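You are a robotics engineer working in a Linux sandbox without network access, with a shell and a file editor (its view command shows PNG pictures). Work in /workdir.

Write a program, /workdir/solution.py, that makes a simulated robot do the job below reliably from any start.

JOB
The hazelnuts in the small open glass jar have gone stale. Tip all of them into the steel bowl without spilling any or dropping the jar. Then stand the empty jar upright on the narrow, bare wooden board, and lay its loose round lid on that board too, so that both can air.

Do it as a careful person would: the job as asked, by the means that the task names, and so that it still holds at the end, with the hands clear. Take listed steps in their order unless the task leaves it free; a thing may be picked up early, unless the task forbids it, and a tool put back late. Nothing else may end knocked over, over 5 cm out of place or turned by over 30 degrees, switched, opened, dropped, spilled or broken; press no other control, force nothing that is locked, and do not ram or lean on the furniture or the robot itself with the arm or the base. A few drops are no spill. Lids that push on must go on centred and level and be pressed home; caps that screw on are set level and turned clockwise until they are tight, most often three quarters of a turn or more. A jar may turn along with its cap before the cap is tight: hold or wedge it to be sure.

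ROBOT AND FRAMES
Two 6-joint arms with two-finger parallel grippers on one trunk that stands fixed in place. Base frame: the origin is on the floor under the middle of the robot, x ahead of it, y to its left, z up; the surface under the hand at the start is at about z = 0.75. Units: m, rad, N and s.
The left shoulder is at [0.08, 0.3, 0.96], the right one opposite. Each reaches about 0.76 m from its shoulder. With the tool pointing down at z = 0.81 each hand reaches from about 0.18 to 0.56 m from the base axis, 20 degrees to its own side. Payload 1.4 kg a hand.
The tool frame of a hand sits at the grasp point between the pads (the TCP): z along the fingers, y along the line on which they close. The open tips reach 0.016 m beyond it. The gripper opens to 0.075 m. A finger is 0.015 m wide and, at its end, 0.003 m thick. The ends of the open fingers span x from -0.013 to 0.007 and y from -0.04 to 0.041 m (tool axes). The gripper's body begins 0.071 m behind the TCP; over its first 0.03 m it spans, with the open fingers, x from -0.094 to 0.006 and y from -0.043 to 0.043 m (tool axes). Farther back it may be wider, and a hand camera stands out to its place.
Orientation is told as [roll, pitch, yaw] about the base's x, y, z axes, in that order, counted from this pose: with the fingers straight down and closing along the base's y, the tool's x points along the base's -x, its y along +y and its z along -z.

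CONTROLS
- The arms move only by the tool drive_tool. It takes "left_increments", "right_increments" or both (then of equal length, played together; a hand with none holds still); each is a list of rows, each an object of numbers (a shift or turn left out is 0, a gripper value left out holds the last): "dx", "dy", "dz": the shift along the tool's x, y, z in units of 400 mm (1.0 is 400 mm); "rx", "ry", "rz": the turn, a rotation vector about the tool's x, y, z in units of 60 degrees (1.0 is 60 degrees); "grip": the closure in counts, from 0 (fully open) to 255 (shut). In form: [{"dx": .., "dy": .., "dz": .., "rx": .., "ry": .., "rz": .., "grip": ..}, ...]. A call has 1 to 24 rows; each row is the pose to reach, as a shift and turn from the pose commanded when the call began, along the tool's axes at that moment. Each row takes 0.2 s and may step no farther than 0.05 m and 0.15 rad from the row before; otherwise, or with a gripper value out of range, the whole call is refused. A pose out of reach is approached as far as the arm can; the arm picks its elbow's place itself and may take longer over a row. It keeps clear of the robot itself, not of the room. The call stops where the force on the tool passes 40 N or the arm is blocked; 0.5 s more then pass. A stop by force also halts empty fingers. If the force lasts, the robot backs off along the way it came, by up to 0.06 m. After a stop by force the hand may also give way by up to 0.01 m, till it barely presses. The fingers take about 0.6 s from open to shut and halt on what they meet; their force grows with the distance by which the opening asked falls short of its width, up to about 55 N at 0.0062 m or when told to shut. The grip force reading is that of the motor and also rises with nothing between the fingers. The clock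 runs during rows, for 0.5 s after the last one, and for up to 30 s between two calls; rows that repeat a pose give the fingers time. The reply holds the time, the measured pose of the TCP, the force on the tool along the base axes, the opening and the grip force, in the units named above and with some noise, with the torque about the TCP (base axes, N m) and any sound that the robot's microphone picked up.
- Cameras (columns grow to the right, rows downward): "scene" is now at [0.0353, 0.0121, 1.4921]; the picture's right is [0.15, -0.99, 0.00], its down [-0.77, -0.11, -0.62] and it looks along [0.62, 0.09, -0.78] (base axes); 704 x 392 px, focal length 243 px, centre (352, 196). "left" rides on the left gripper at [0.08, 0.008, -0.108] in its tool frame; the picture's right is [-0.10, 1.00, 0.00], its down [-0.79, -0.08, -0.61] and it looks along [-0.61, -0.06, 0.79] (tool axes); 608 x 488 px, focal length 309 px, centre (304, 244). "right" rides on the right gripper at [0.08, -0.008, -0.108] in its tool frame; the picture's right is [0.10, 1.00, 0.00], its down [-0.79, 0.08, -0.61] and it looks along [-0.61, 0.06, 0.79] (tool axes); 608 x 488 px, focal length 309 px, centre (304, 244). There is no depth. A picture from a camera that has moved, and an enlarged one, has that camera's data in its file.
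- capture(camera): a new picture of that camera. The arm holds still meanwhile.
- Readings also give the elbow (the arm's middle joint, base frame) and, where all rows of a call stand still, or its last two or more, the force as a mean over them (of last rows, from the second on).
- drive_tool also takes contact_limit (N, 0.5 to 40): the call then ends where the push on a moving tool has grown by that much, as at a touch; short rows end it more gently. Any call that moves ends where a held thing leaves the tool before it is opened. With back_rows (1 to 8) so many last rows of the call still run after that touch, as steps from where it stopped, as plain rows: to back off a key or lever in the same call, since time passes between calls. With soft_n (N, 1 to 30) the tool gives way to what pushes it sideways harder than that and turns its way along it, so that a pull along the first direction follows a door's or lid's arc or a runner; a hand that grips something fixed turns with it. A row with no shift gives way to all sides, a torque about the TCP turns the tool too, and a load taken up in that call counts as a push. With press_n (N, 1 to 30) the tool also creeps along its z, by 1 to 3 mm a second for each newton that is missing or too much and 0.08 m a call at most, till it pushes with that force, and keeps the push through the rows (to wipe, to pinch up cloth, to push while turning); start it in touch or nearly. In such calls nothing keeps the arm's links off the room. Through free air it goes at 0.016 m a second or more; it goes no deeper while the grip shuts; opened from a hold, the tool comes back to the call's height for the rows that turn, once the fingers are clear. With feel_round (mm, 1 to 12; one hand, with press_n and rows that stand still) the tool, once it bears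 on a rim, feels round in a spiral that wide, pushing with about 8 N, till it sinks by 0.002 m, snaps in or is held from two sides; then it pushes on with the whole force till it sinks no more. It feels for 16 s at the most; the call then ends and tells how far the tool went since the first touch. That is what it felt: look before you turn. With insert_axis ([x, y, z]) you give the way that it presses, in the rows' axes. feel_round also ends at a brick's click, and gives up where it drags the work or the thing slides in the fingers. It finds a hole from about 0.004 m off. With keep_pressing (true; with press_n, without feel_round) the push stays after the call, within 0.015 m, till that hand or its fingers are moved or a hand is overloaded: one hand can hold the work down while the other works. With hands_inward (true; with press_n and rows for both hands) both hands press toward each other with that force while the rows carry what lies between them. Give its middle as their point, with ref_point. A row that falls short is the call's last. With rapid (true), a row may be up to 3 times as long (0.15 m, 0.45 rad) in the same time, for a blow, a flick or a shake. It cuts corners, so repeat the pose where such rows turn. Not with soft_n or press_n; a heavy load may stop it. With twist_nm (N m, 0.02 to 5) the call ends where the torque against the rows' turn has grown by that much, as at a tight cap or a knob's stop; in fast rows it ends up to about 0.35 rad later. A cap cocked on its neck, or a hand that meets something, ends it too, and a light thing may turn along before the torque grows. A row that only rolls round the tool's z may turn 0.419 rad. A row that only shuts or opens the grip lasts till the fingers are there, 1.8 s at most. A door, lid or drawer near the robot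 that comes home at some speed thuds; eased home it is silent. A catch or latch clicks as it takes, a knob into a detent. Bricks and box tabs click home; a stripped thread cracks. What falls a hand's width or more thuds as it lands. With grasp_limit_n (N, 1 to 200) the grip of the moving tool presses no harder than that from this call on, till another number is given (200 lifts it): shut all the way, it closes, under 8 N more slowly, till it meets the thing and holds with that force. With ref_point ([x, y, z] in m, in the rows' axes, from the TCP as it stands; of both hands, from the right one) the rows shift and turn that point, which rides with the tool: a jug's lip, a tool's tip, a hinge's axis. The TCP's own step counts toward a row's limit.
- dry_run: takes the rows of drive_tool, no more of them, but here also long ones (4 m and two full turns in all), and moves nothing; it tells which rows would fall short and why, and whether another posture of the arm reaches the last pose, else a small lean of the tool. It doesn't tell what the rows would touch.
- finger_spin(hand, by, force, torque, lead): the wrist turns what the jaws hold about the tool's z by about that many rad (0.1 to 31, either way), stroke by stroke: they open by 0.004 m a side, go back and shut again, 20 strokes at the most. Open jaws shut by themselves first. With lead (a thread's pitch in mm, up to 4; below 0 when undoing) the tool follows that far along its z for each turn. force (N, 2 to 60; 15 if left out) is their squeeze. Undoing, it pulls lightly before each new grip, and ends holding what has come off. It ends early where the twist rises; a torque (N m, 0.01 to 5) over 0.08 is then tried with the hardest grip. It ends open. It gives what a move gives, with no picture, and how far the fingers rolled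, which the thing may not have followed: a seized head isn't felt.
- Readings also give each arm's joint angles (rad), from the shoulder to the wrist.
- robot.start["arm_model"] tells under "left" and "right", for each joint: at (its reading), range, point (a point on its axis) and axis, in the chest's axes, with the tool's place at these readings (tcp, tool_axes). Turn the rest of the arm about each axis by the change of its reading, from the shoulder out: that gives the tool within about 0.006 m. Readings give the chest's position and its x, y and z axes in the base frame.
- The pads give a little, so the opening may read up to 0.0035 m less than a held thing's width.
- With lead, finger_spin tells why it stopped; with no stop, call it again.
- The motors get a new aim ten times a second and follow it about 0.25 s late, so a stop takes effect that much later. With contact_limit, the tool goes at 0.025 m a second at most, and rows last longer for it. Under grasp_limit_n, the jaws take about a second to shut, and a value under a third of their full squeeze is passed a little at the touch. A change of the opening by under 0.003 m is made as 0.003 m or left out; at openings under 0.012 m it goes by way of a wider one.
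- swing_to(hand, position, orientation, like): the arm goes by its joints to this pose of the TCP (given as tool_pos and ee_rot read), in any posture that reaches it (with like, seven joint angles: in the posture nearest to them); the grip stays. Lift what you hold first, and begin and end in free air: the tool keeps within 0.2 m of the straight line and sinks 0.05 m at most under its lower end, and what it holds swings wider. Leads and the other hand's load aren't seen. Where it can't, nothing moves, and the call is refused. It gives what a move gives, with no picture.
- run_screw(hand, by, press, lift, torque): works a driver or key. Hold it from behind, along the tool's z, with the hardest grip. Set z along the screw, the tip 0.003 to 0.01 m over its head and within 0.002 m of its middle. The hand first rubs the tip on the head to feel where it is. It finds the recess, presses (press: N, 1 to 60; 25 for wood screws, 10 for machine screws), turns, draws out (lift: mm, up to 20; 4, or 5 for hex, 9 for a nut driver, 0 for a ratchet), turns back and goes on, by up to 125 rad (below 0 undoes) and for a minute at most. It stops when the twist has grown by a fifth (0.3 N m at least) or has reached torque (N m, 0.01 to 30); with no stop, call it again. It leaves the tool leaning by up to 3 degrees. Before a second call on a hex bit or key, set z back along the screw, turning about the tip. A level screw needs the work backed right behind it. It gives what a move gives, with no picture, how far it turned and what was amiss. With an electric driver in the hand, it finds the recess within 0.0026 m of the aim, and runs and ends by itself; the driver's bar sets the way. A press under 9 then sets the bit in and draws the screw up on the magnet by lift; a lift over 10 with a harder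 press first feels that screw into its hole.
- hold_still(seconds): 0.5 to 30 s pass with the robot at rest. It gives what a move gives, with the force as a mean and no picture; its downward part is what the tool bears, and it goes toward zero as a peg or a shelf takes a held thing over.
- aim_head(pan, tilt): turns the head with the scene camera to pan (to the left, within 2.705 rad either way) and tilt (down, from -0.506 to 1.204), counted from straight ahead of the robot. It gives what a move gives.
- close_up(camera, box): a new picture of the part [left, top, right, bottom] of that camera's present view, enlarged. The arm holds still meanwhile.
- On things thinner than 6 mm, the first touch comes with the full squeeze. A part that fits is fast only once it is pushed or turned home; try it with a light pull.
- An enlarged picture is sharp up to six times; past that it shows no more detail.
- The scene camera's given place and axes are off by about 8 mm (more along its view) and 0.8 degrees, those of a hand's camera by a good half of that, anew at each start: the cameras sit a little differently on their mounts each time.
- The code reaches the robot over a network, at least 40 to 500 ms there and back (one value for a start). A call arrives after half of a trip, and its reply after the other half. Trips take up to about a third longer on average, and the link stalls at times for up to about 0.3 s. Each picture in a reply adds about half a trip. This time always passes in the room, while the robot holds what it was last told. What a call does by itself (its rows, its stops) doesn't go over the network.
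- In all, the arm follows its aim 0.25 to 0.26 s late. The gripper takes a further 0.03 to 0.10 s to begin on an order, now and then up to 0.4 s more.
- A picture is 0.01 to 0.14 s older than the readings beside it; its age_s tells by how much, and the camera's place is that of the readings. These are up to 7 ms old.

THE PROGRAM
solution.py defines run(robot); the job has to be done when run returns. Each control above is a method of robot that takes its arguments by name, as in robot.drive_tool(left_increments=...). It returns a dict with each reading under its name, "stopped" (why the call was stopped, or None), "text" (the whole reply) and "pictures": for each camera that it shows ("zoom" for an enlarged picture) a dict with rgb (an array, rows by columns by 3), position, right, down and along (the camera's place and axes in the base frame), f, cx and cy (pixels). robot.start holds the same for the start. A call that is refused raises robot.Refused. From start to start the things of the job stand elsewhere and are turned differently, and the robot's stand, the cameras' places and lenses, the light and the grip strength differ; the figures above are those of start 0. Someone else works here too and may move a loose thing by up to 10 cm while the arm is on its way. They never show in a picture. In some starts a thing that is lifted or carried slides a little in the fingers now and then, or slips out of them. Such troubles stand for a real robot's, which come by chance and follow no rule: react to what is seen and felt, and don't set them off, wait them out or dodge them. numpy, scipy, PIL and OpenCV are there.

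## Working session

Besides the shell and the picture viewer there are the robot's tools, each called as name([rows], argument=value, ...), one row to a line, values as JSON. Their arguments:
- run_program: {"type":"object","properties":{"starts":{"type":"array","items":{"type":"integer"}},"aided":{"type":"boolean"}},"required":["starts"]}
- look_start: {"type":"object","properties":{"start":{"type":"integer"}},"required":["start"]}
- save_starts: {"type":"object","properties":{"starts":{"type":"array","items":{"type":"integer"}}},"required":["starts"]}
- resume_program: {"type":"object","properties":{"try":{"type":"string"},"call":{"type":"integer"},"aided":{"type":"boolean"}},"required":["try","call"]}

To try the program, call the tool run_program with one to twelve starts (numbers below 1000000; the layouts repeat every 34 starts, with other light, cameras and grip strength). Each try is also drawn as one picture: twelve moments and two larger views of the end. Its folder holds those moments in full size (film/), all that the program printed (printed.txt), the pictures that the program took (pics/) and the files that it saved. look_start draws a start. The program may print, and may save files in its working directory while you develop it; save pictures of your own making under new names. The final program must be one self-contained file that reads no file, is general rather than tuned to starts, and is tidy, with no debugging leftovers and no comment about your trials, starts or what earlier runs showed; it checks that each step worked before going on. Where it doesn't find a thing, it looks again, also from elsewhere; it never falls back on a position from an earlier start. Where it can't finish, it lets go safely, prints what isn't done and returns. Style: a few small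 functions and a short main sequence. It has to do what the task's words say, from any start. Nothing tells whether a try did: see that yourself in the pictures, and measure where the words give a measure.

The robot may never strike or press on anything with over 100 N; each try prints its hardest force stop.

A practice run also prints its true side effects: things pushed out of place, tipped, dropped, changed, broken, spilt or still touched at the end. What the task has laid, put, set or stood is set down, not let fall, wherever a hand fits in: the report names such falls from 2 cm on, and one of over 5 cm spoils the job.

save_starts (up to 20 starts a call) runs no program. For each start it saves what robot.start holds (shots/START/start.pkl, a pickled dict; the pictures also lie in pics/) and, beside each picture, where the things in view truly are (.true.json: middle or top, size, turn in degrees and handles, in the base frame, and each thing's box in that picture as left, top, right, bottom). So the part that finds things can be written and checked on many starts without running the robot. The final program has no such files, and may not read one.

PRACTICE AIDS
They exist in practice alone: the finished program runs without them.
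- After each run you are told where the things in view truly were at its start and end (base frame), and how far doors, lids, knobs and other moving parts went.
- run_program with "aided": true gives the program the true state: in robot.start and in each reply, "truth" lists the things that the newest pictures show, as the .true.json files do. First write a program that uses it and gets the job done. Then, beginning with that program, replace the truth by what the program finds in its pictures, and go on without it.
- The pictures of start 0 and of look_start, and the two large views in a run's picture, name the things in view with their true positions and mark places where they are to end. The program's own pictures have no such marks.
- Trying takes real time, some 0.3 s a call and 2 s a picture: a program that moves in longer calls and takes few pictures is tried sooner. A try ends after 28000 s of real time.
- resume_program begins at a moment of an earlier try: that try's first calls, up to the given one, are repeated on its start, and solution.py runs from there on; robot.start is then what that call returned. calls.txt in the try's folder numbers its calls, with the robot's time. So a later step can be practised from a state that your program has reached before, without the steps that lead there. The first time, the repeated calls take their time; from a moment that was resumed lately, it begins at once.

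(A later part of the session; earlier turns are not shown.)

```bash
cd /workdir; mkdir -p dev; cat > dev/kin.py <<'EOF'
import numpy as np
from scipy.spatial.transform import Rotation

SIDE = {'left': 1.0, 'right': -1.0}
UPPER, FORE, FORE_SKEW, WRIST = 0.264, 0.2522, 0.240, 0.074
HAND = np.array([0.044, 0.0, 0.1663])
LOW = np.array([-2.58, -1.536, 0.24, -1.536, -1.536, -2.059])
HIGH = np.array([2.58, 2.059, 3.054, 1.536, 1.536, 2.059])
DOWN = np.diag([-1.0, 1.0, -1.0])
UP = np.array([0.0, 0.0, 1.0])

def turn(axis, angle):
    axis, angle = np.asarray(axis, float), np.asarray(angle, float)
    vec = axis * angle[..., None]
    return Rotation.from_rotvec(vec.reshape(-1, 3)).as_matrix().reshape(vec.shape[:-1] + (3, 3))

def attitude(yaw, dip):
    return turn(UP, yaw) @ turn([0, 1, 0], np.asarray(dip) - np.pi / 2) @ DOWN

def solve_arm(side, pos, rot):
    root = np.array([0.06, 0.3 * SIDE[side], 0.96])
    wrist = pos - rot @ HAND - root
    swing = np.arctan2(wrist[..., 1], wrist[..., 0])
    m = turn(UP, -swing) @ rot
    pitch = np.arctan2(m[..., 0, 2], m[..., 2, 2]) % (2 * np.pi)
    out = np.hypot(wrist[..., 0], wrist[..., 1]) - 0.02 - WRIST * np.sin(pitch)
    up = wrist[..., 2] - WRIST * np.cos(pitch)
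    span = np.hypot(out, up)
    bend = np.arccos(np.clip((span ** 2 - UPPER ** 2 - FORE ** 2) / (2 * UPPER * FORE), -1, 1))
    lift = np.arctan2(out, up) - np.arctan2(FORE * np.sin(bend), UPPER + FORE * np.cos(bend))
    q = np.stack([swing, lift, bend + FORE_SKEW, pitch - lift - bend - FORE_SKEW,
                  -np.arcsin(np.clip(m[..., 1, 2], -1, 1)), np.arctan2(m[..., 1, 0], m[..., 1, 1])], -1)
    slack = np.minimum(q - LOW, HIGH - q)
    slack[..., 2] = np.minimum(HIGH[2] - q[..., 2], (UPPER + FORE - span) * 10)
    return q, slack.min(-1)

def fk(side, q):
    root = np.array([0.06, 0.3 * SIDE[side], 0.96])
    Rz = turn(UP, q[0]); Y=[0,1,0]
    sh = root + Rz @ [0.02,0,0]
    el = sh + Rz @ turn(Y,q[1]) @ [0,0,UPPER]
    j5 = el + Rz @ turn(Y,q[1]+q[2]-FORE_SKEW) @ [0,0,FORE]
    Rp = Rz @ turn(Y,q[1]+q[2]+q[3])
    w = j5 + Rp @ [0,0,WRIST]
    R = Rp @ turn([1,0,0],q[4]) @ turn(UP,q[5])
    return w + R @ HAND, R, (sh,el,j5,w)

def from_reading(side, j):
    s=-SIDE[side]
    return np.array([s*j[0],j[1],j[3],j[4],s*(j[5]-np.pi/2),s*j[6]])
def to_reading(side,q):
    s=-SIDE[side]
    return [float(v) for v in (s*q[0],q[1],0,q[2],q[3],s*q[4]+np.pi/2,s*q[5])]
EOF
cat > dev/pour_search.py <<'EOF'
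import json,pickle,sys
sys.path.insert(0,'dev')
from kin import *
np.set_printoptions(precision=3,suppress=True,linewidth=150)
print(solve_arm('left',np.array([0.351, 0.1194, 0.9294]),Rotation.from_euler('xyz',[-0.009,-0.796,-0.689]).as_matrix()@DOWN))
print(from_reading('left',[0.503, -0.201, 0.0, 2.374, 0.183, 1.428, -0.131]), fk('left',from_reading('left',[0.503, -0.201, 0.0, 2.374, 0.183, 1.428, -0.131]))[0])
def things(s):
    t=json.load(open(f'shots/{s}/pics/000_scene.true.json'))['things']
    return {x['name'].split()[-1]:x for x in t}
psi,sig=np.meshgrid(np.radians(np.arange(-180,180,10)),np.radians(np.arange(-130,131,10)),indexing='ij')
psi=psi.ravel();sig=sig.ravel()
for thmax in (120,140):
 for phi in (25,45):
  print('thmax',thmax,'phi',phi)
  for s in range(0,34,2):
    b=np.array(things(s)['bowl']['centre'])
    out=[]
    for side in ('left','right'):
        th=np.radians(np.linspace(0,thmax,15))
        d=np.stack([np.cos(psi),np.sin(psi),0*psi],-1)
        n=np.cross(UP,d)
        T=turn(n[:,None,:],th[None,:]+0*psi[:,None])
        R=T@attitude(psi-sig,np.radians(phi)+0*psi)[:,None]
        lip=(T@(d*0.027+UP*0.055)[:,None,:,None])[...,0]
        z=0.851+0.03+0.114*np.maximum(np.cos(th),0.1)
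        P=np.array([b[0],b[1],0])+UP*z[None,:,None]-d[:,None]*0.02-lip
        q,m=solve_arm(side,P,R)
        jump=np.abs(np.diff(q,axis=1)).max((1,2))
        ok=(m.min(1)>0.08)&(jump<0.6)
        if ok.any():
            i=np.flatnonzero(ok); i=i[np.argmin(np.abs(sig[i]))]
            out.append(f'{side} n={ok.sum():3d} best psi {np.degrees(psi[i]):5.0f} sig {np.degrees(sig[i]):4.0f} q_end {q[i,-1]}')
        else: out.append(side+' none')
    print(s,b[:2],' | '.join(out))
EOF
python3 dev/pour_search.py
```

```text
(array([-0.504, -0.2  ,  2.373,  0.183,  0.141,  0.13 ]), np.float64(0.6812879073154083))
[-0.503 -0.201  2.374  0.183  0.143  0.131] [0.351 0.12  0.929]
thmax 120 phi 25
0 [0.624 0.182] left n= 19 best psi    70 sig   30 q_end [-0.005  1.128  0.747  0.916  1.049 -1.457] | right none
2 [0.486 0.478] left n= 37 best psi   -60 sig  -10 q_end [ 0.161  0.949  1.026  1.413 -0.953  1.089] | right none
4 [0.527 0.19 ] left n= 33 best psi  -100 sig  -20 q_end [-0.467  0.773  1.361  0.879 -1.011  1.368] | right n=  8 best psi   -30 sig  -60 q_end [ 0.641  1.321  0.705 -0.099 -1.025  1.966]
6 [0.558 0.358] left n= 32 best psi   -80 sig  -20 q_end [-0.109  0.858  1.209  0.932 -1.01   1.384] | right none
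8 [0.546 0.254] left n= 34 best psi   -90 sig  -20 q_end [-0.327  0.84   1.238  0.989 -1.015  1.303] | right none
10 [0.635 0.201] left n= 12 best psi  -100 sig  -40 q_end [-0.352  0.87   1.374  0.044 -0.935  1.881] | right none
12 [0.695 0.08 ] left n=  7 best psi  -130 sig -100 q_end [-0.299  1.391  1.131 -1.308  0.082  1.969] | right none
14 [0.629 0.18 ] left n= 19 best psi    70 sig   30 q_end [-0.009  1.167  0.673  0.946  1.047 -1.464] | right none
16 [0.63  0.131] left n= 20 best psi  -110 sig  -40 q_end [-0.458  0.885  1.36  -0.013 -0.883  1.952] | right none
18 [0.803 0.074] left none | right none
20 [0.626 0.327] left n= 21 best psi   -80 sig  -30 q_end [-0.156  1.043  0.914  0.813 -1.044  1.482] | right none
22 [0.575 0.2  ] left n= 28 best psi   -90 sig  -20 q_end [-0.408  1.18   0.595  1.424 -1.016  1.148] | right none
24 [0.62  0.161] left n= 21 best psi  -100 sig  -30 q_end [-0.439  1.027  0.957  0.686 -1.017  1.599] | right none
26 [0.61  0.321] left n= 25 best psi   -90 sig  -30 q_end [-0.159  0.82   1.366  0.346 -0.962  1.764] | right none
28 [0.7   0.181] left n=  8 best psi   -90 sig  -50 q_end [-0.36   1.215  0.787  0.181 -1.035  1.832] | right none
30 [0.554 0.218] left n= 36 best psi  -100 sig  -20 q_end [-0.387  0.791  1.335  0.763 -0.996  1.514] | right none
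32 [0.618 0.232] left n= 22 best psi   -90 sig  -30 q_end [-0.326  1.011  0.976  0.777 -1.043  1.49 ] | right none
thmax 120 phi 45
0 [0.624 0.182] left n=  1 best psi    70 sig   40 q_end [ 0.004  1.144  1.04   0.15   1.403 -1.791] | right none
2 [0.486 0.478] left n=  8 best psi   -70 sig  -20 q_end [ 0.135  0.818  1.526  0.637 -1.344  1.427] | right none
4 [0.527 0.19 ] left n=  7 best psi  -100 sig  -20 q_end [-0.482  1.056  1.073  1.256 -1.34   1.013] | right none
6 [0.558 0.358] left n=  7 best psi   -80 sig  -20 q_end [-0.123  1.155  0.875  1.317 -1.342  1.052] | right none
8 [0.546 0.254] left n=  7 best psi    80 sig   20 q_end [ 0.151  1.145  0.903  1.412  1.335 -0.935] | right none
10 [0.635 0.201] left none | right none
12 [0.695 0.08 ] left none | right none
14 [0.629 0.18 ] left none | right none
16 [0.63  0.131] left none | right none
18 [0.803 0.074] left none | right none
20 [0.626 0.327] left n=  1 best psi   -80 sig  -40 q_end [-0.166  1.086  1.168  0.03  -1.393  1.841] | right none
22 [0.575 0.2  ] left n=  5 best psi  -100 sig  -30 q_end [-0.421  0.941  1.367  0.243 -1.356  1.717] | right none
24 [0.62  0.161] left none | right none
26 [0.61  0.321] left n=  2 best psi   -80 sig  -40 q_end [-0.182  1.032  1.262  0.055 -1.405  1.776] | right none
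28 [0.7   0.181] left none | right none
30 [0.554 0.218] left n=  6 best psi    80 sig   20 q_end [ 0.075  1.037  1.101  1.001  1.347 -1.265] | right none
32 [0.618 0.232] left n=  1 best psi   -90 sig  -40 q_end [-0.337  1.064  1.217 -0.011 -1.39   1.855] | right none
thmax 140 phi 25
0 [0.624 0.182] left n=  2 best psi    70 sig   30 q_end [ 0.038  1.188  0.828  0.665  1.368 -1.707] | right none
2 [0.486 0.478] left n=  7 best psi   -60 sig  -20 q_end [ 0.092  1.034  1.102  1.444 -1.321  0.892] | right none
4 [0.527 0.19 ] left n=  7 best psi  -100 sig  -20 q_end [-0.525  0.955  1.228  1.074 -1.344  1.225] | right none
6 [0.558 0.358] left n=  6 best psi   -80 sig  -20 q_end [-0.165  1.033  1.076  1.1   -1.345  1.274] | right none
8 [0.546 0.254] left n=  7 best psi   -90 sig  -20 q_end [-0.382  1.064  1.024  1.304 -1.338  1.087] | right none
10 [0.635 0.201] left none | right none
12 [0.695 0.08 ] left none | right none
14 [0.629 0.18 ] left n=  2 best psi    70 sig   30 q_end [ 0.034  1.215  0.776  0.673  1.366 -1.724] | right none
16 [0.63  0.131] left n=  1 best psi   -90 sig  -40 q_end [-0.528  1.235  0.803  0.425 -1.413  1.826] | right none
18 [0.803 0.074] left none | right none
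20 [0.626 0.327] left n=  2 best psi   -80 sig  -30 q_end [-0.201  1.103  1.003  0.524 -1.362  1.759] | right none
22 [0.575 0.2  ] left n=  4 best psi   -90 sig  -30 q_end [-0.462  1.079  1.012  0.961 -1.388  1.328] | right none
24 [0.62  0.161] left n=  2 best psi    70 sig   30 q_end [-0.     1.113  1.     0.415  1.348 -1.864] | right none
26 [0.61  0.321] left n=  2 best psi   -80 sig  -30 q_end [-0.218  1.052  1.094  0.559 -1.37   1.683] | right none
28 [0.7   0.181] left none | right none
30 [0.554 0.218] left n=  6 best psi  -100 sig  -20 q_end [-0.445  0.899  1.341  0.673 -1.339  1.578] | right none
32 [0.618 0.232] left n=  2 best psi   -90 sig  -30 q_end [-0.372  1.073  1.065  0.477 -1.36   1.774] | right none
thmax 140 phi 45
0 [0.624 0.182] left none | right none
2 [0.486 0.478] left none | right none
4 [0.527 0.19 ] left none | right none
6 [0.558 0.358] left none | right none
8 [0.546 0.254] left none | right none
10 [0.635 0.201] left none | right none
12 [0.695 0.08 ] left none | right none
14 [0.629 0.18 ] left none | right none
16 [0.63  0.131] left none | right none
18 [0.803 0.074] left none | right none
20 [0.626 0.327] left none | right none
22 [0.575 0.2  ] left none | right none
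24 [0.62  0.161] left none | right none
26 [0.61  0.321] left none | right none
28 [0.7   0.181] left none | right none
30 [0.554 0.218] left none | right none
32 [0.618 0.232] left none | right none
```

```bash
cd /workdir; cat > dev/base.py <<'EOF'
import pickle
np.set_printoptions(precision=4,suppress=True,linewidth=170)
def rotvec(R): return Rotation.from_matrix(R).as_rotvec()
def proj(p,X):
    d=np.array(X)-p['position']; z=d@p['along']
    return np.stack([p['cx']+p['f']*(d@p['right'])/z, p['cy']+p['f']*(d@p['down'])/z],-1)
LOG=[]
class Arm:
    def __init__(s,robot,side):
        s.robot,s.side=robot,side; s.read(robot.start); s.pos,s.rot=s.mpos,s.mrot
    def read(s,r):
        s.r=r; s.mpos=np.array(r[s.side+'_tool_pos']); s.mrot=Rotation.from_euler('xyz',r[s.side+'_ee_rot']).as_matrix()@DOWN
    def show(s,tag):
        r=s.r;k=s.side
        print(tag,'t',r['clock'],'stop',r['stopped'],'pos',s.mpos,'err',(s.mpos-s.pos)*1000,np.degrees(rotvec(s.mrot@s.rot.T)),'F',r[k+'_force'],'T',r[k+'_torque'],'w',r[k+'_grip_width'],r[k+'_gripper_force'],'q',r[k+'_joint angles'])
        for l in r['text'].split('\n'):
            if not l.startswith(('left_','right_','chest','head','clock')) and 'joints allow' not in l: print('    !',l)
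    def swing(s,pos,rot):
        q,m=solve_arm(s.side,np.array(pos),rot)
        r=s.robot.swing_to(hand=s.side,position=[float(v) for v in pos],orientation=Rotation.from_matrix(rot@DOWN).as_euler('xyz').tolist(),like=to_reading(s.side,q))
        s.pos,s.rot=np.array(pos),rot; s.read(r); s.show('swing m=%.2f'%m)
    def go(s,poses,step=0.03,ang=0.12,grip=None,**kw):
        way=[];p0,R0=s.pos,s.rot
        for p,R in poses:
            p=np.array(p);v=rotvec(R0.T@R);n=max(1,int(np.ceil(max(np.linalg.norm(p-p0)/step,np.linalg.norm(v)/ang))))
            way+=[(p0+(p-p0)*k/n,R0@Rotation.from_rotvec(v*k/n).as_matrix()) for k in range(1,n+1)]
            p0,R0=p,R
        for i in range(0,len(way),24):
            rows=[]
            for p,R in way[i:i+24]:
                row=dict(zip(('dx','dy','dz','rx','ry','rz'),map(float,np.r_[s.rot.T@(p-s.pos)/0.4,rotvec(s.rot.T@R)/(np.pi/3)])))
                if grip is not None: row['grip']=grip
                rows.append(row)
            r=s.robot.drive_tool(**{s.side+'_increments':rows},**kw)
            s.pos,s.rot=p,R; s.read(r); s.show('go')
            if r['stopped']:
                s.pos,s.rot=s.mpos,s.mrot; return r['stopped']
    def grip(s,g,**kw): return s.go([(s.pos,s.rot)],grip=g,**kw)
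def truth(r):
    return {x['name'].split()[-1]:x for x in r['truth']}
def snap(robot,tag,cam,X=None,zoom=3,arm=None):
    if X is None: r=robot.capture(camera=cam);p=r['pictures'][cam]
    else:
        u,v=proj(SCENE[0],X);w,h=352/zoom,196/zoom
        u=np.clip(u,w,704-w);v=np.clip(v,h,392-h)
        r=robot.close_up(camera=cam,box=[int(u-w),int(v-h),int(u+w),int(v+h)]);p=r['pictures']['zoom']
    LOG.append(dict(tag=tag,cam=cam,pic=p,truth=r.get('truth'),read={k:v for k,v in arm.r.items() if k not in('pictures','truth')} if arm else None))
    return r
SCENE=[None]
def save(): pickle.dump(LOG,open('log.pkl','wb'))
EOF
cat > dev/e1.py <<'EOF'
def run(robot):
    T=truth(robot.start);SCENE[0]=robot.start['pictures']['scene']
    L,R=Arm(robot,'left'),Arm(robot,'right')
    jar=np.array(T['jar']['centre']);bowl=np.array(T['bowl']['centre'])
    L.go([(L.pos+[0,0,0.08],L.rot)])
    yaw=np.arctan2(jar[1]-0.3,jar[0]-0.06);dip=np.radians(25)
    G=attitude(yaw,dip);g=np.array([jar[0],jar[1],0.815])
    fw=np.array([np.cos(yaw),np.sin(yaw),0])
    L.swing(g-fw*0.12+UP*0.13,G)
    snap(robot,'a','left',arm=L)
    L.go([(g-fw*0.12+UP*0.05,G)])
    snap(robot,'b','left',arm=L);snap(robot,'b','scene',L.mpos,4,L)
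    L.go([(g-fw*0.07+UP*0.0,G)])
    snap(robot,'c','left',arm=L);snap(robot,'c','scene',L.mpos,4,L)
    L.go([(g-fw*0.04+UP*0.0,G)])
    snap(robot,'d','left',arm=L);snap(robot,'d','scene',L.mpos,6,L)
    save()
EOF
cat > dev/mk.sh <<'EOF'
#!/bin/bash
cd /workdir; cat dev/kin.py dev/base.py dev/$1.py > solution.py
EOF
chmod +x dev/mk.sh; dev/mk.sh e1
```

```text
(no output)
```

run_program(starts=[30], aided=true)

```text
start 30: the program ran to its end; ended at 7 s after 12 calls; force stops 0; side effects: none; picture: runs/004_start30/film.png
truly, at the start (base frame, m): hazelnuts jar middle [0.549, 0.015, 0.807], turned 13.0 degrees; mixing bowl middle [0.554, 0.218, 0.801], turned 174.0 degrees; serving board middle [0.717, -0.124, 0.756], turned -92.0 degrees; lid middle [0.538, -0.15, 0.757], turned -180.0 degrees
truly, at the end (base frame, m): hazelnuts jar middle [0.549, 0.015, 0.807], turned 13.0 degrees; mixing bowl middle [0.554, 0.218, 0.801], turned 174.0 degrees; serving board middle [0.717, -0.124, 0.756], turned -92.0 degrees; lid middle [0.538, -0.15, 0.757], turned -180.0 degrees
go t 1.2 stop None pos [0.3947 0.3017 0.9581] err [-2.  -0.1 -6.7] [-0.0009  0.9167 -0.1146] F [1.8, 0.5, -0.9] T [0.02, -0.05, 0.0] w 0.075 0.1 q [-0.005, 0.435, 0.0, 1.386, 1.342, 1.569, -0.005]
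swing m=0.73 t 2.6 stop None pos [0.4474 0.0749 0.9437] err [ 2.0765 -0.525  -1.3   ] [-0.0057  0.2327  0.0668] F [3.2, -1.2, -1.1] T [0.01, 0.0, -0.1] w 0.075 0.1 q [0.525, 0.068, 0.0, 2.32, -0.375, 1.567, 0.002]
go t 3.9 stop None pos [0.4456 0.0752 0.8685] err [ 0.2765 -0.225   3.5   ] [-0.2633 -0.2139 -0.0484] F [-2.1, 1.5, 3.2] T [0.05, 0.1, -0.03] w 0.075 0.0 q [0.527, 0.298, 0.0, 2.452, -0.749, 1.571, 0.002]
go t 5.3 stop None pos [0.4861 0.0503 0.814 ] err [-2.422   0.0521 -1.    ] [0.1587 0.4686 0.0616] F [-3.3, 1.6, 2.8] T [0.02, 0.12, -0.03] w 0.075 0.1 q [0.531, 0.609, 0.0, 2.255, -0.85, 1.574, 0.003]
go t 6.3 stop None pos [0.5147 0.0343 0.8204] err [ 0.2588 -0.8417  5.4   ] [-0.4426 -0.5737  0.1179] F [-4.2, 2.1, 1.7] T [-0.01, -0.13, 0.0] w 0.075 0.0 q [0.529, 0.667, 0.0, 2.115, -0.785, 1.574, 0.003]
```

```bash
cd /workdir; cat > dev/sheet.py <<'EOF'
import pickle,sys,cv2,numpy as np,glob
def sheet(ims,cols,path,w=None):
    H=max(i.shape[0] for i in ims);W=max(i.shape[1] for i in ims)
    ims=[np.pad(i,((0,H-i.shape[0]),(0,W-i.shape[1]),(0,0))) for i in ims]
    while len(ims)%cols: ims.append(np.zeros_like(ims[0]))
    out=np.vstack([np.hstack(ims[i:i+cols]) for i in range(0,len(ims),cols)])
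    if w: out=cv2.resize(out,None,fx=w/out.shape[1],fy=w/out.shape[1],interpolation=cv2.INTER_AREA)
    cv2.imwrite(path,out)
def proj(p,X):
    d=np.array(X)-p['position']; z=d@p['along']
    return np.stack([p['cx']+p['f']*(d@p['right'])/z, p['cy']+p['f']*(d@p['down'])/z],-1)
if __name__=='__main__':
    L=pickle.load(open(glob.glob(f'runs/{sys.argv[1]}*/log.pkl')[0],'rb'))
    cols=int(sys.argv[2]);w=int(sys.argv[3])
    sel=[int(x) for x in sys.argv[4].split(',')] if len(sys.argv)>4 else range(len(L))
    ims=[]
    for i in sel:
        e=L[i]
        im=cv2.cvtColor(e['pic']['rgb'],cv2.COLOR_RGB2BGR)
        for t in e.get('truth') or []:
            if 'jar' in t['name'] and t['tilt']<3:
                a=np.linspace(0,6.283,24);c=t['centre']
                for r,z in((0.027,c[2]+.057),(0.034,c[2]-.057)):
                    for u,v in proj(e['pic'],np.stack([c[0]+r*np.cos(a),c[1]+r*np.sin(a),z+0*a],-1)):
                        if abs(u)<2000 and abs(v)<2000: cv2.circle(im,(int(u),int(v)),1,(0,255,0),-1)
        cv2.putText(im,f"{i} {e['tag']}",(5,22),0,0.7,(0,0,255),2)
        ims.append(im)
    sheet(ims,cols,'view/a.png',w)
EOF
ls runs/004_start30; python3 dev/sheet.py 004 2 1400 1,2,3,4,5,6
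```

```text
calls.txt
film
film.png
log.pkl
pics
printed.txt
solution.py
```

View /workdir/view/a.png

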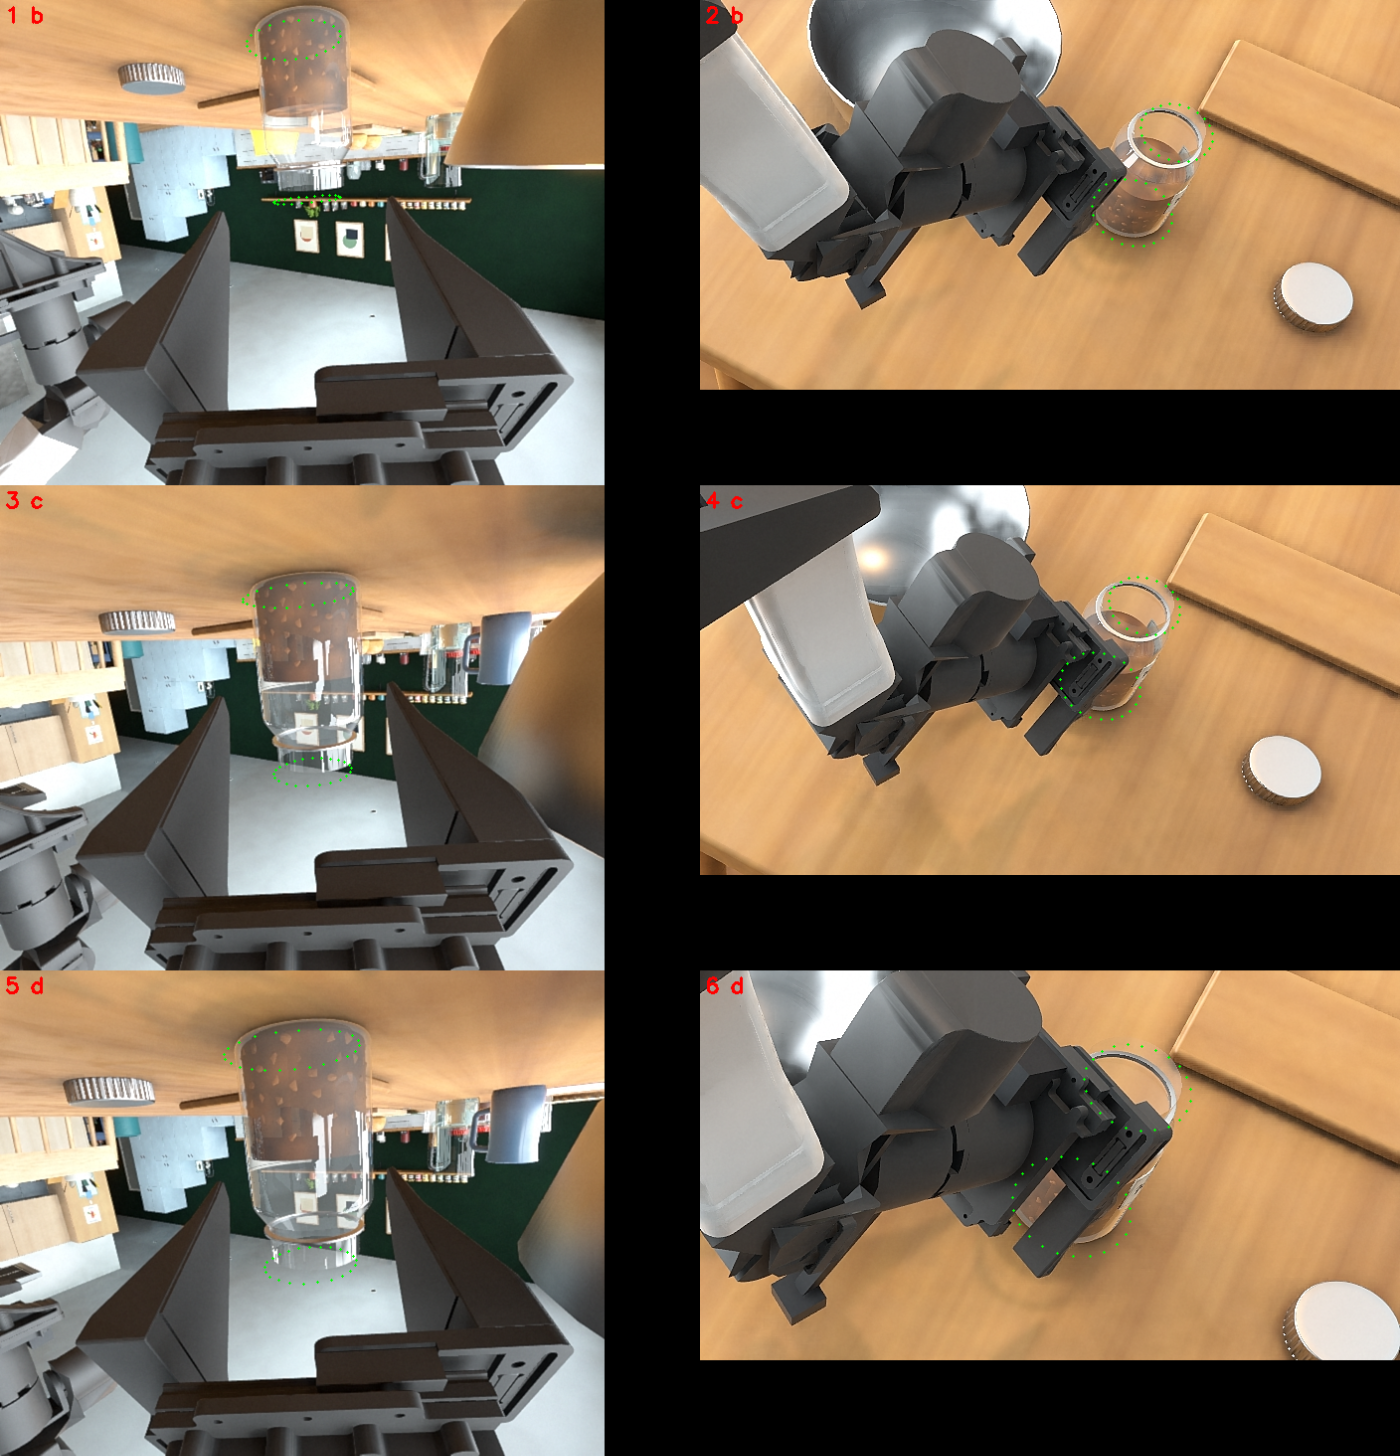

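```bash
cd /workdir; cat > dev/e2.py <<'EOF'
def run(robot):
    SCENE[0]=robot.capture(camera='scene')['pictures']['scene']
    L,R=Arm(robot,'left'),Arm(robot,'right')
    jar=np.array([0.549, 0.015, 0.807]);bowl=np.array([0.554, 0.218, 0.801])
    yaw=np.arctan2(jar[1]-0.3,jar[0]-0.06);dip=np.radians(25)
    G=attitude(yaw,dip);g=np.array([jar[0],jar[1],0.815])
    fw=np.array([np.cos(yaw),np.sin(yaw),0])
    L.pos,L.rot=g-fw*0.04,G
    L.go([(g+fw*0.004,G)],step=0.01)
    snap(robot,'at','left',arm=L)
    L.grip(255)
    snap(robot,'shut','left',arm=L)
    L.go([(g+UP*0.2,G)])
    snap(robot,'lift','left',arm=L)
    psi,sig=np.radians([-100,-20])
    d=np.array([np.cos(psi),np.sin(psi),0]);n=np.cross(UP,d)
    def pose(th):
        th=np.radians(th);T=turn(n,th)
        z=0.851+0.04+0.114*max(np.cos(th),0.1)
        return np.array([bowl[0],bowl[1],z])-d*0.02-T@(d*0.027+UP*0.052),T@attitude(psi-sig,dip)
    L.go([pose(0)])
    last=0
    for th in (50,70,80,90,100,110,120,130,140):
        L.go([pose(t) for t in np.arange(last+5,th+1,5)]);last=th
        r=robot.hold_still(seconds=1.5);L.read(r);L.show('hold %d'%th)
        snap(robot,str(th),'left',arm=L);r=snap(robot,str(th),'scene',L.mpos,4,L);print(truth(r).get('jar'))
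    save()
EOF
dev/mk.sh e2
```

```text
(no output)
```

resume_program(try="004_start30", call=12, aided=true)

```text
start 30: the program ran to its end; ended at 46 s after 44 calls; force stops 0; side effects: shelf jar tipped; shelf jar is still touched; picture: runs/005_start30/film.png
truly, at the start (base frame, m): hazelnuts jar middle [0.549, 0.015, 0.807], turned 13.0 degrees; mixing bowl middle [0.554, 0.218, 0.801], turned 174.0 degrees; serving board middle [0.717, -0.124, 0.756], turned -92.0 degrees; lid middle [0.538, -0.15, 0.757], turned -180.0 degrees
truly, at the end (base frame, m): hazelnuts jar middle [0.557, 0.266, 0.954], turned 9.0 degrees; mixing bowl middle [0.554, 0.218, 0.801], turned 174.0 degrees; serving board middle [0.717, -0.124, 0.756], turned -92.0 degrees; lid middle [0.538, -0.15, 0.757], turned -180.0 degrees
298, 0.705, 0.0, 1.325, 0.853, 2.142, -1.487]
{'name': 'hazelnuts jar', 'centre': [0.557, 0.298, 0.923], 'size': [0.068, 0.068, 0.114], 'yaw': -6.0, 'tilt': 97, 'foot_top_z': [0.871, 0.976]}
go t 33.7 stop None pos [0.5592 0.2745 0.9276] err [ -5.1545  -2.2236 -17.9567] [-3.3781  2.9593 -0.4266] F [2.0, -2.8, -2.1] T [-0.14, 0.09, 0.01] w 0.0656 57.1 q [0.346, 0.744, 0.0, 1.326, 0.833, 2.318, -1.489]
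hold 110 t 35.8 stop None pos [0.5591 0.274  0.9273] err [ -5.2545  -2.7236 -18.2567] [-3.3765  3.0039 -0.446 ] F [-0.9, 0.2, -1.4] T [-0.15, 0.08, 0.01] w 0.0656 56.9 q [0.347, 0.744, 0.0, 1.326, 0.833, 2.318, -1.489]
{'name': 'hazelnuts jar', 'centre': [0.558, 0.292, 0.932], 'size': [0.068, 0.068, 0.114], 'yaw': -2.0, 'tilt': 107, 'foot_top_z': [0.872, 0.992]}
go t 37.0 stop None pos [0.5589 0.2665 0.9327] err [ -4.0487  -2.2504 -19.0827] [-3.7168  3.0952 -0.6523] F [-7.6, 3.6, -3.6] T [-0.15, 0.05, 0.0] w 0.0656 56.7 q [0.391, 0.789, 0.0, 1.326, 0.815, 2.485, -1.496]
hold 120 t 39.0 stop None pos [0.5589 0.2664 0.9327] err [ -4.0487  -2.3504 -19.0827] [-3.7168  3.0952 -0.6523] F [-2.8, 2.5, -2.7] T [-0.16, 0.09, -0.01] w 0.0656 57.3 q [0.391, 0.787, 0.0, 1.326, 0.813, 2.485, -1.496]
{'name': 'hazelnuts jar', 'centre': [0.557, 0.284, 0.939], 'size': [0.068, 0.068, 0.114], 'yaw': 2.0, 'tilt': 117, 'foot_top_z': [0.873, 1.006]}
go t 40.6 stop None pos [0.5594 0.2597 0.9361] err [ -1.9764  -0.1337 -20.4082] [-3.4332  2.8468 -0.5849] F [-5.0, 4.4, -2.2] T [-0.21, 0.04, -0.03] w 0.0656 57.0 q [0.422, 0.846, 0.0, 1.326, 0.778, 2.665, -1.513]
hold 130 t 42.7 stop None pos [0.5591 0.2598 0.9362] err [ -2.2764  -0.0337 -20.3082] [-3.3211  2.879  -0.5318] F [-2.0, 1.9, -2.9] T [-0.15, 0.06, -0.02] w 0.0656 57.0 q [0.422, 0.846, 0.0, 1.326, 0.782, 2.667, -1.511]
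{'name': 'hazelnuts jar', 'centre': [0.556, 0.276, 0.945], 'size': [0.068, 0.068, 0.114], 'yaw': 6.0, 'tilt': 127, 'foot_top_z': [0.874, 1.016]}
go t 43.9 stop None pos [0.5602 0.251  0.9432] err [  0.5145   0.7557 -16.3896] [-3.4702  2.1037 -0.7127] F [1.5, -1.7, -2.6] T [-0.16, 0.07, -0.02] w 0.0656 56.2 q [0.447, 0.894, 0.0, 1.335, 0.71, 2.84, -1.559]
hold 140 t 46.0 stop None pos [0.5602 0.2509 0.9429] err [  0.5145   0.6557 -16.6896] [-3.4766  2.1448 -0.7193] F [0.3, -0.7, -2.7] T [-0.14, 0.05, -0.01] w 0.0656 56.9 q [0.447, 0.895, 0.0, 1.335, 0.71, 2.84, -1.559]
{'name': 'hazelnuts jar', 'centre': [0.557, 0.266, 0.954], 'size': [0.068, 0.068, 0.114], 'yaw': 9.0, 'tilt': 137, 'foot_top_z': [0.881, 1.026]}
```

```bash
cd /workdir; head -22 runs/005_start30/printed.txt | cut -c1-260; python3 dev/sheet.py 005 4 1600 0,1,2,3,5,7,9,11,13,15,17,19; cp view/a.png view/b.png;  python3 dev/sheet.py 005 3 1500 4,6,8,10,12,14,16,18,20
```

```text
go t 8.2 stop None pos [0.5528 0.0121 0.8205] err [ 0.3441 -0.8858  5.5   ] [-0.4426 -0.5737  0.1179] F [-4.4, 3.1, 1.8] T [-0.06, -0.09, 0.01] w 0.075 0.0 q [0.529, 0.77, 0.0, 1.894, -0.667, 1.574, 0.003]
go t 9.8 stop None pos [0.5534 0.0126 0.8209] err [ 0.9441 -0.3858  5.9   ] [-0.2613 -0.5463  0.373 ] F [-4.2, 1.4, 1.7] T [-0.07, -0.07, -0.01] w 0.0656 56.8 q [0.529, 0.77, 0.0, 1.89, -0.663, 1.578, 0.002]
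go t 11.9 stop None pos [0.5372 0.0232 0.9699] err [-11.8   8.2 -45.1] [3.7165 6.287  0.2547] F [-0.4, 0.2, -7.5] T [-0.1, -0.11, -0.03] w 0.0656 57.2 q [0.527, 0.422, 0.0, 1.649, 0.063, 1.574, 0.0]
go t 14.3 stop None pos [0.5574 0.2688 0.9382] err [ -4.7615   4.514  -14.8   ] [ 3.0534  2.3395 -0.047 ] F [-8.6, -4.2, -5.2] T [0.05, 0.0, 0.02] w 0.0658 56.9 q [-0.192, 1.0, 0.0, 0.703, 1.501, 0.496, -1.607]
go t 17.0 stop None pos [0.5581 0.2947 0.9283] err [ -9.3038   0.6831 -23.236 ] [-0.528   4.3618  0.3326] F [12.5, 2.5, -1.4] T [-0.1, 0.09, -0.03] w 0.0656 56.6 q [0.002, 0.742, 0.0, 1.009, 1.182, 1.286, -1.504]
hold 50 t 19.1 stop None pos [0.558  0.2945 0.928 ] err [ -9.4038   0.4831 -23.536 ] [-0.528   4.3618  0.3326] F [7.2, 0.6, -2.3] T [-0.05, 0.05, -0.07] w 0.0656 57.2 q [0.002, 0.742, 0.0, 1.009, 1.182, 1.286, -1.506]
{'name': 'hazelnuts jar', 'centre': [0.557, 0.311, 0.919], 'size': [0.068, 0.068, 0.114], 'yaw': -27.0, 'tilt': 50, 'foot_top_z': [0.846, 0.991]}
go t 20.6 stop None pos [0.5571 0.292  0.9125] err [-10.4617  -2.9121 -25.0769] [-1.3598  4.6159 -0.0006] F [9.5, -1.6, -2.6] T [-0.15, 0.13, -0.05] w 0.0656 56.8 q [0.122, 0.693, 0.0, 1.194, 1.011, 1.627, -1.492]
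hold 70 t 22.7 stop None pos [0.557  0.2919 0.9123] err [-10.5617  -3.0121 -25.2769] [-1.4743  4.6197 -0.0052] F [6.3, -0.4, -3.1] T [-0.1, 0.1, -0.05] w 0.0656 57.0 q [0.124, 0.693, 0.0, 1.194, 1.011, 1.627, -1.492]
{'name': 'hazelnuts jar', 'centre': [0.556, 0.31, 0.907], 'size': [0.068, 0.068, 0.114], 'yaw': -20.0, 'tilt': 69, 'foot_top_z': [0.844, 0.971]}
go t 23.9 stop None pos [0.5567 0.2886 0.9032] err [-10.4796  -4.1454 -25.156 ] [-2.1343  4.3724 -0.1391] F [8.3, -0.5, -2.6] T [-0.18, 0.12, -0.04] w 0.0656 56.9 q [0.185, 0.691, 0.0, 1.281, 0.916, 1.796, -1.487]
hold 80 t 25.9 stop None pos [0.5566 0.2885 0.903 ] err [-10.5796  -4.2454 -25.356 ] [-2.1324  4.4283 -0.1268] F [6.0, -1.2, -3.4] T [-0.16, 0.09, -0.02] w 0.0656 56.9 q [0.185, 0.691, 0.0, 1.281, 0.916, 1.796, -1.487]
{'name': 'hazelnuts jar', 'centre': [0.556, 0.307, 0.9], 'size': [0.068, 0.068, 0.114], 'yaw': -15.0, 'tilt': 78, 'foot_top_z': [0.843, 0.957]}
go t 27.1 stop None pos [0.5581 0.2846 0.9104] err [ -8.4027  -4.3062 -19.    ] [-2.6067  3.4244 -0.4131] F [-3.3, 1.3, -2.9] T [-0.21, 0.02, -0.03] w 0.0656 57.1 q [0.244, 0.691, 0.0, 1.318, 0.867, 1.972, -1.487]
hold 90 t 29.2 stop None pos [0.5581 0.2844 0.9104] err [ -8.4027  -4.5062 -19.    ] [-2.6067  3.4244 -0.4131] F [0.7, 0.4, -3.5] T [-0.14, 0.05, -0.04] w 0.0656 57.2 q [0.244, 0.691, 0.0, 1.318, 0.867, 1.972, -1.487]
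{'name': 'hazelnuts jar', 'centre': [0.557, 0.303, 0.91], 'size': [0.068, 0.068, 0.114], 'yaw': -11.0, 'tilt': 88, 'foot_top_z': [0.863, 0.958]}
go t 30.4 stop None pos [0.5581 0.2793 0.9214] err [ -7.4513  -4.2109 -16.6195] [-3.2838  3.1773 -0.5198] F [-7.6, 4.5, -3.9] T [-0.17, 0.01, -0.01] w 0.0656 57.1 q [0.298, 0.705, 0.0, 1.325, 0.853, 2.142, -1.487]
hold 100 t 32.5 stop None pos [0.5581 0.2794 0.9212] err [ -7.4513  -4.1109 -16.8195] [-3.2799  3.2765 -0.517 ] F [-2.2, 1.4, -3.6] T [-0.17, 0.04, -0.03] w 0.0656 56.9 q [0.298, 0.705, 0.0, 1.325, 0.853, 2.142, -1.487]
{'name': 'hazelnuts jar', 'centre': [0.557, 0.298, 0.923], 'size': [0.068, 0.068, 0.114], 'yaw': -6.0, 'tilt': 97, 'foot_top_z': [0.871, 0.976]}
go t 33.7 stop None pos [0.5592 0.2745 0.9276] err [ -5.1545  -2.2236 -17.9567] [-3.3781  2.9593 -0.4266] F [2.0, -2.8, -2.1] T [-0.14, 0.09, 0.01] w 0.0656 57.1 q [0.346, 0.744, 0.0, 1.326, 0.833, 2.318, -1.489]
hold 110 t 35.8 stop None pos [0.5591 0.274  0.9273] err [ -5.2545  -2.7236 -18.2567] [-3.3765  3.0039 -0.446 ] F [-0.9, 0.2, -1.4] T [-0.15, 0.08, 0.01] w 0.0656 56.9 q [0.347, 0.744, 0.0, 1.326, 0.833, 2.318, -1.489]
{'name': 'hazelnuts jar', 'centre': [0.558, 0.292, 0.932], 'size': [0.068, 0.068, 0.114], 'yaw': -2.0, 'tilt': 107, 'foot_top_z': [0.872, 0.992]}
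```

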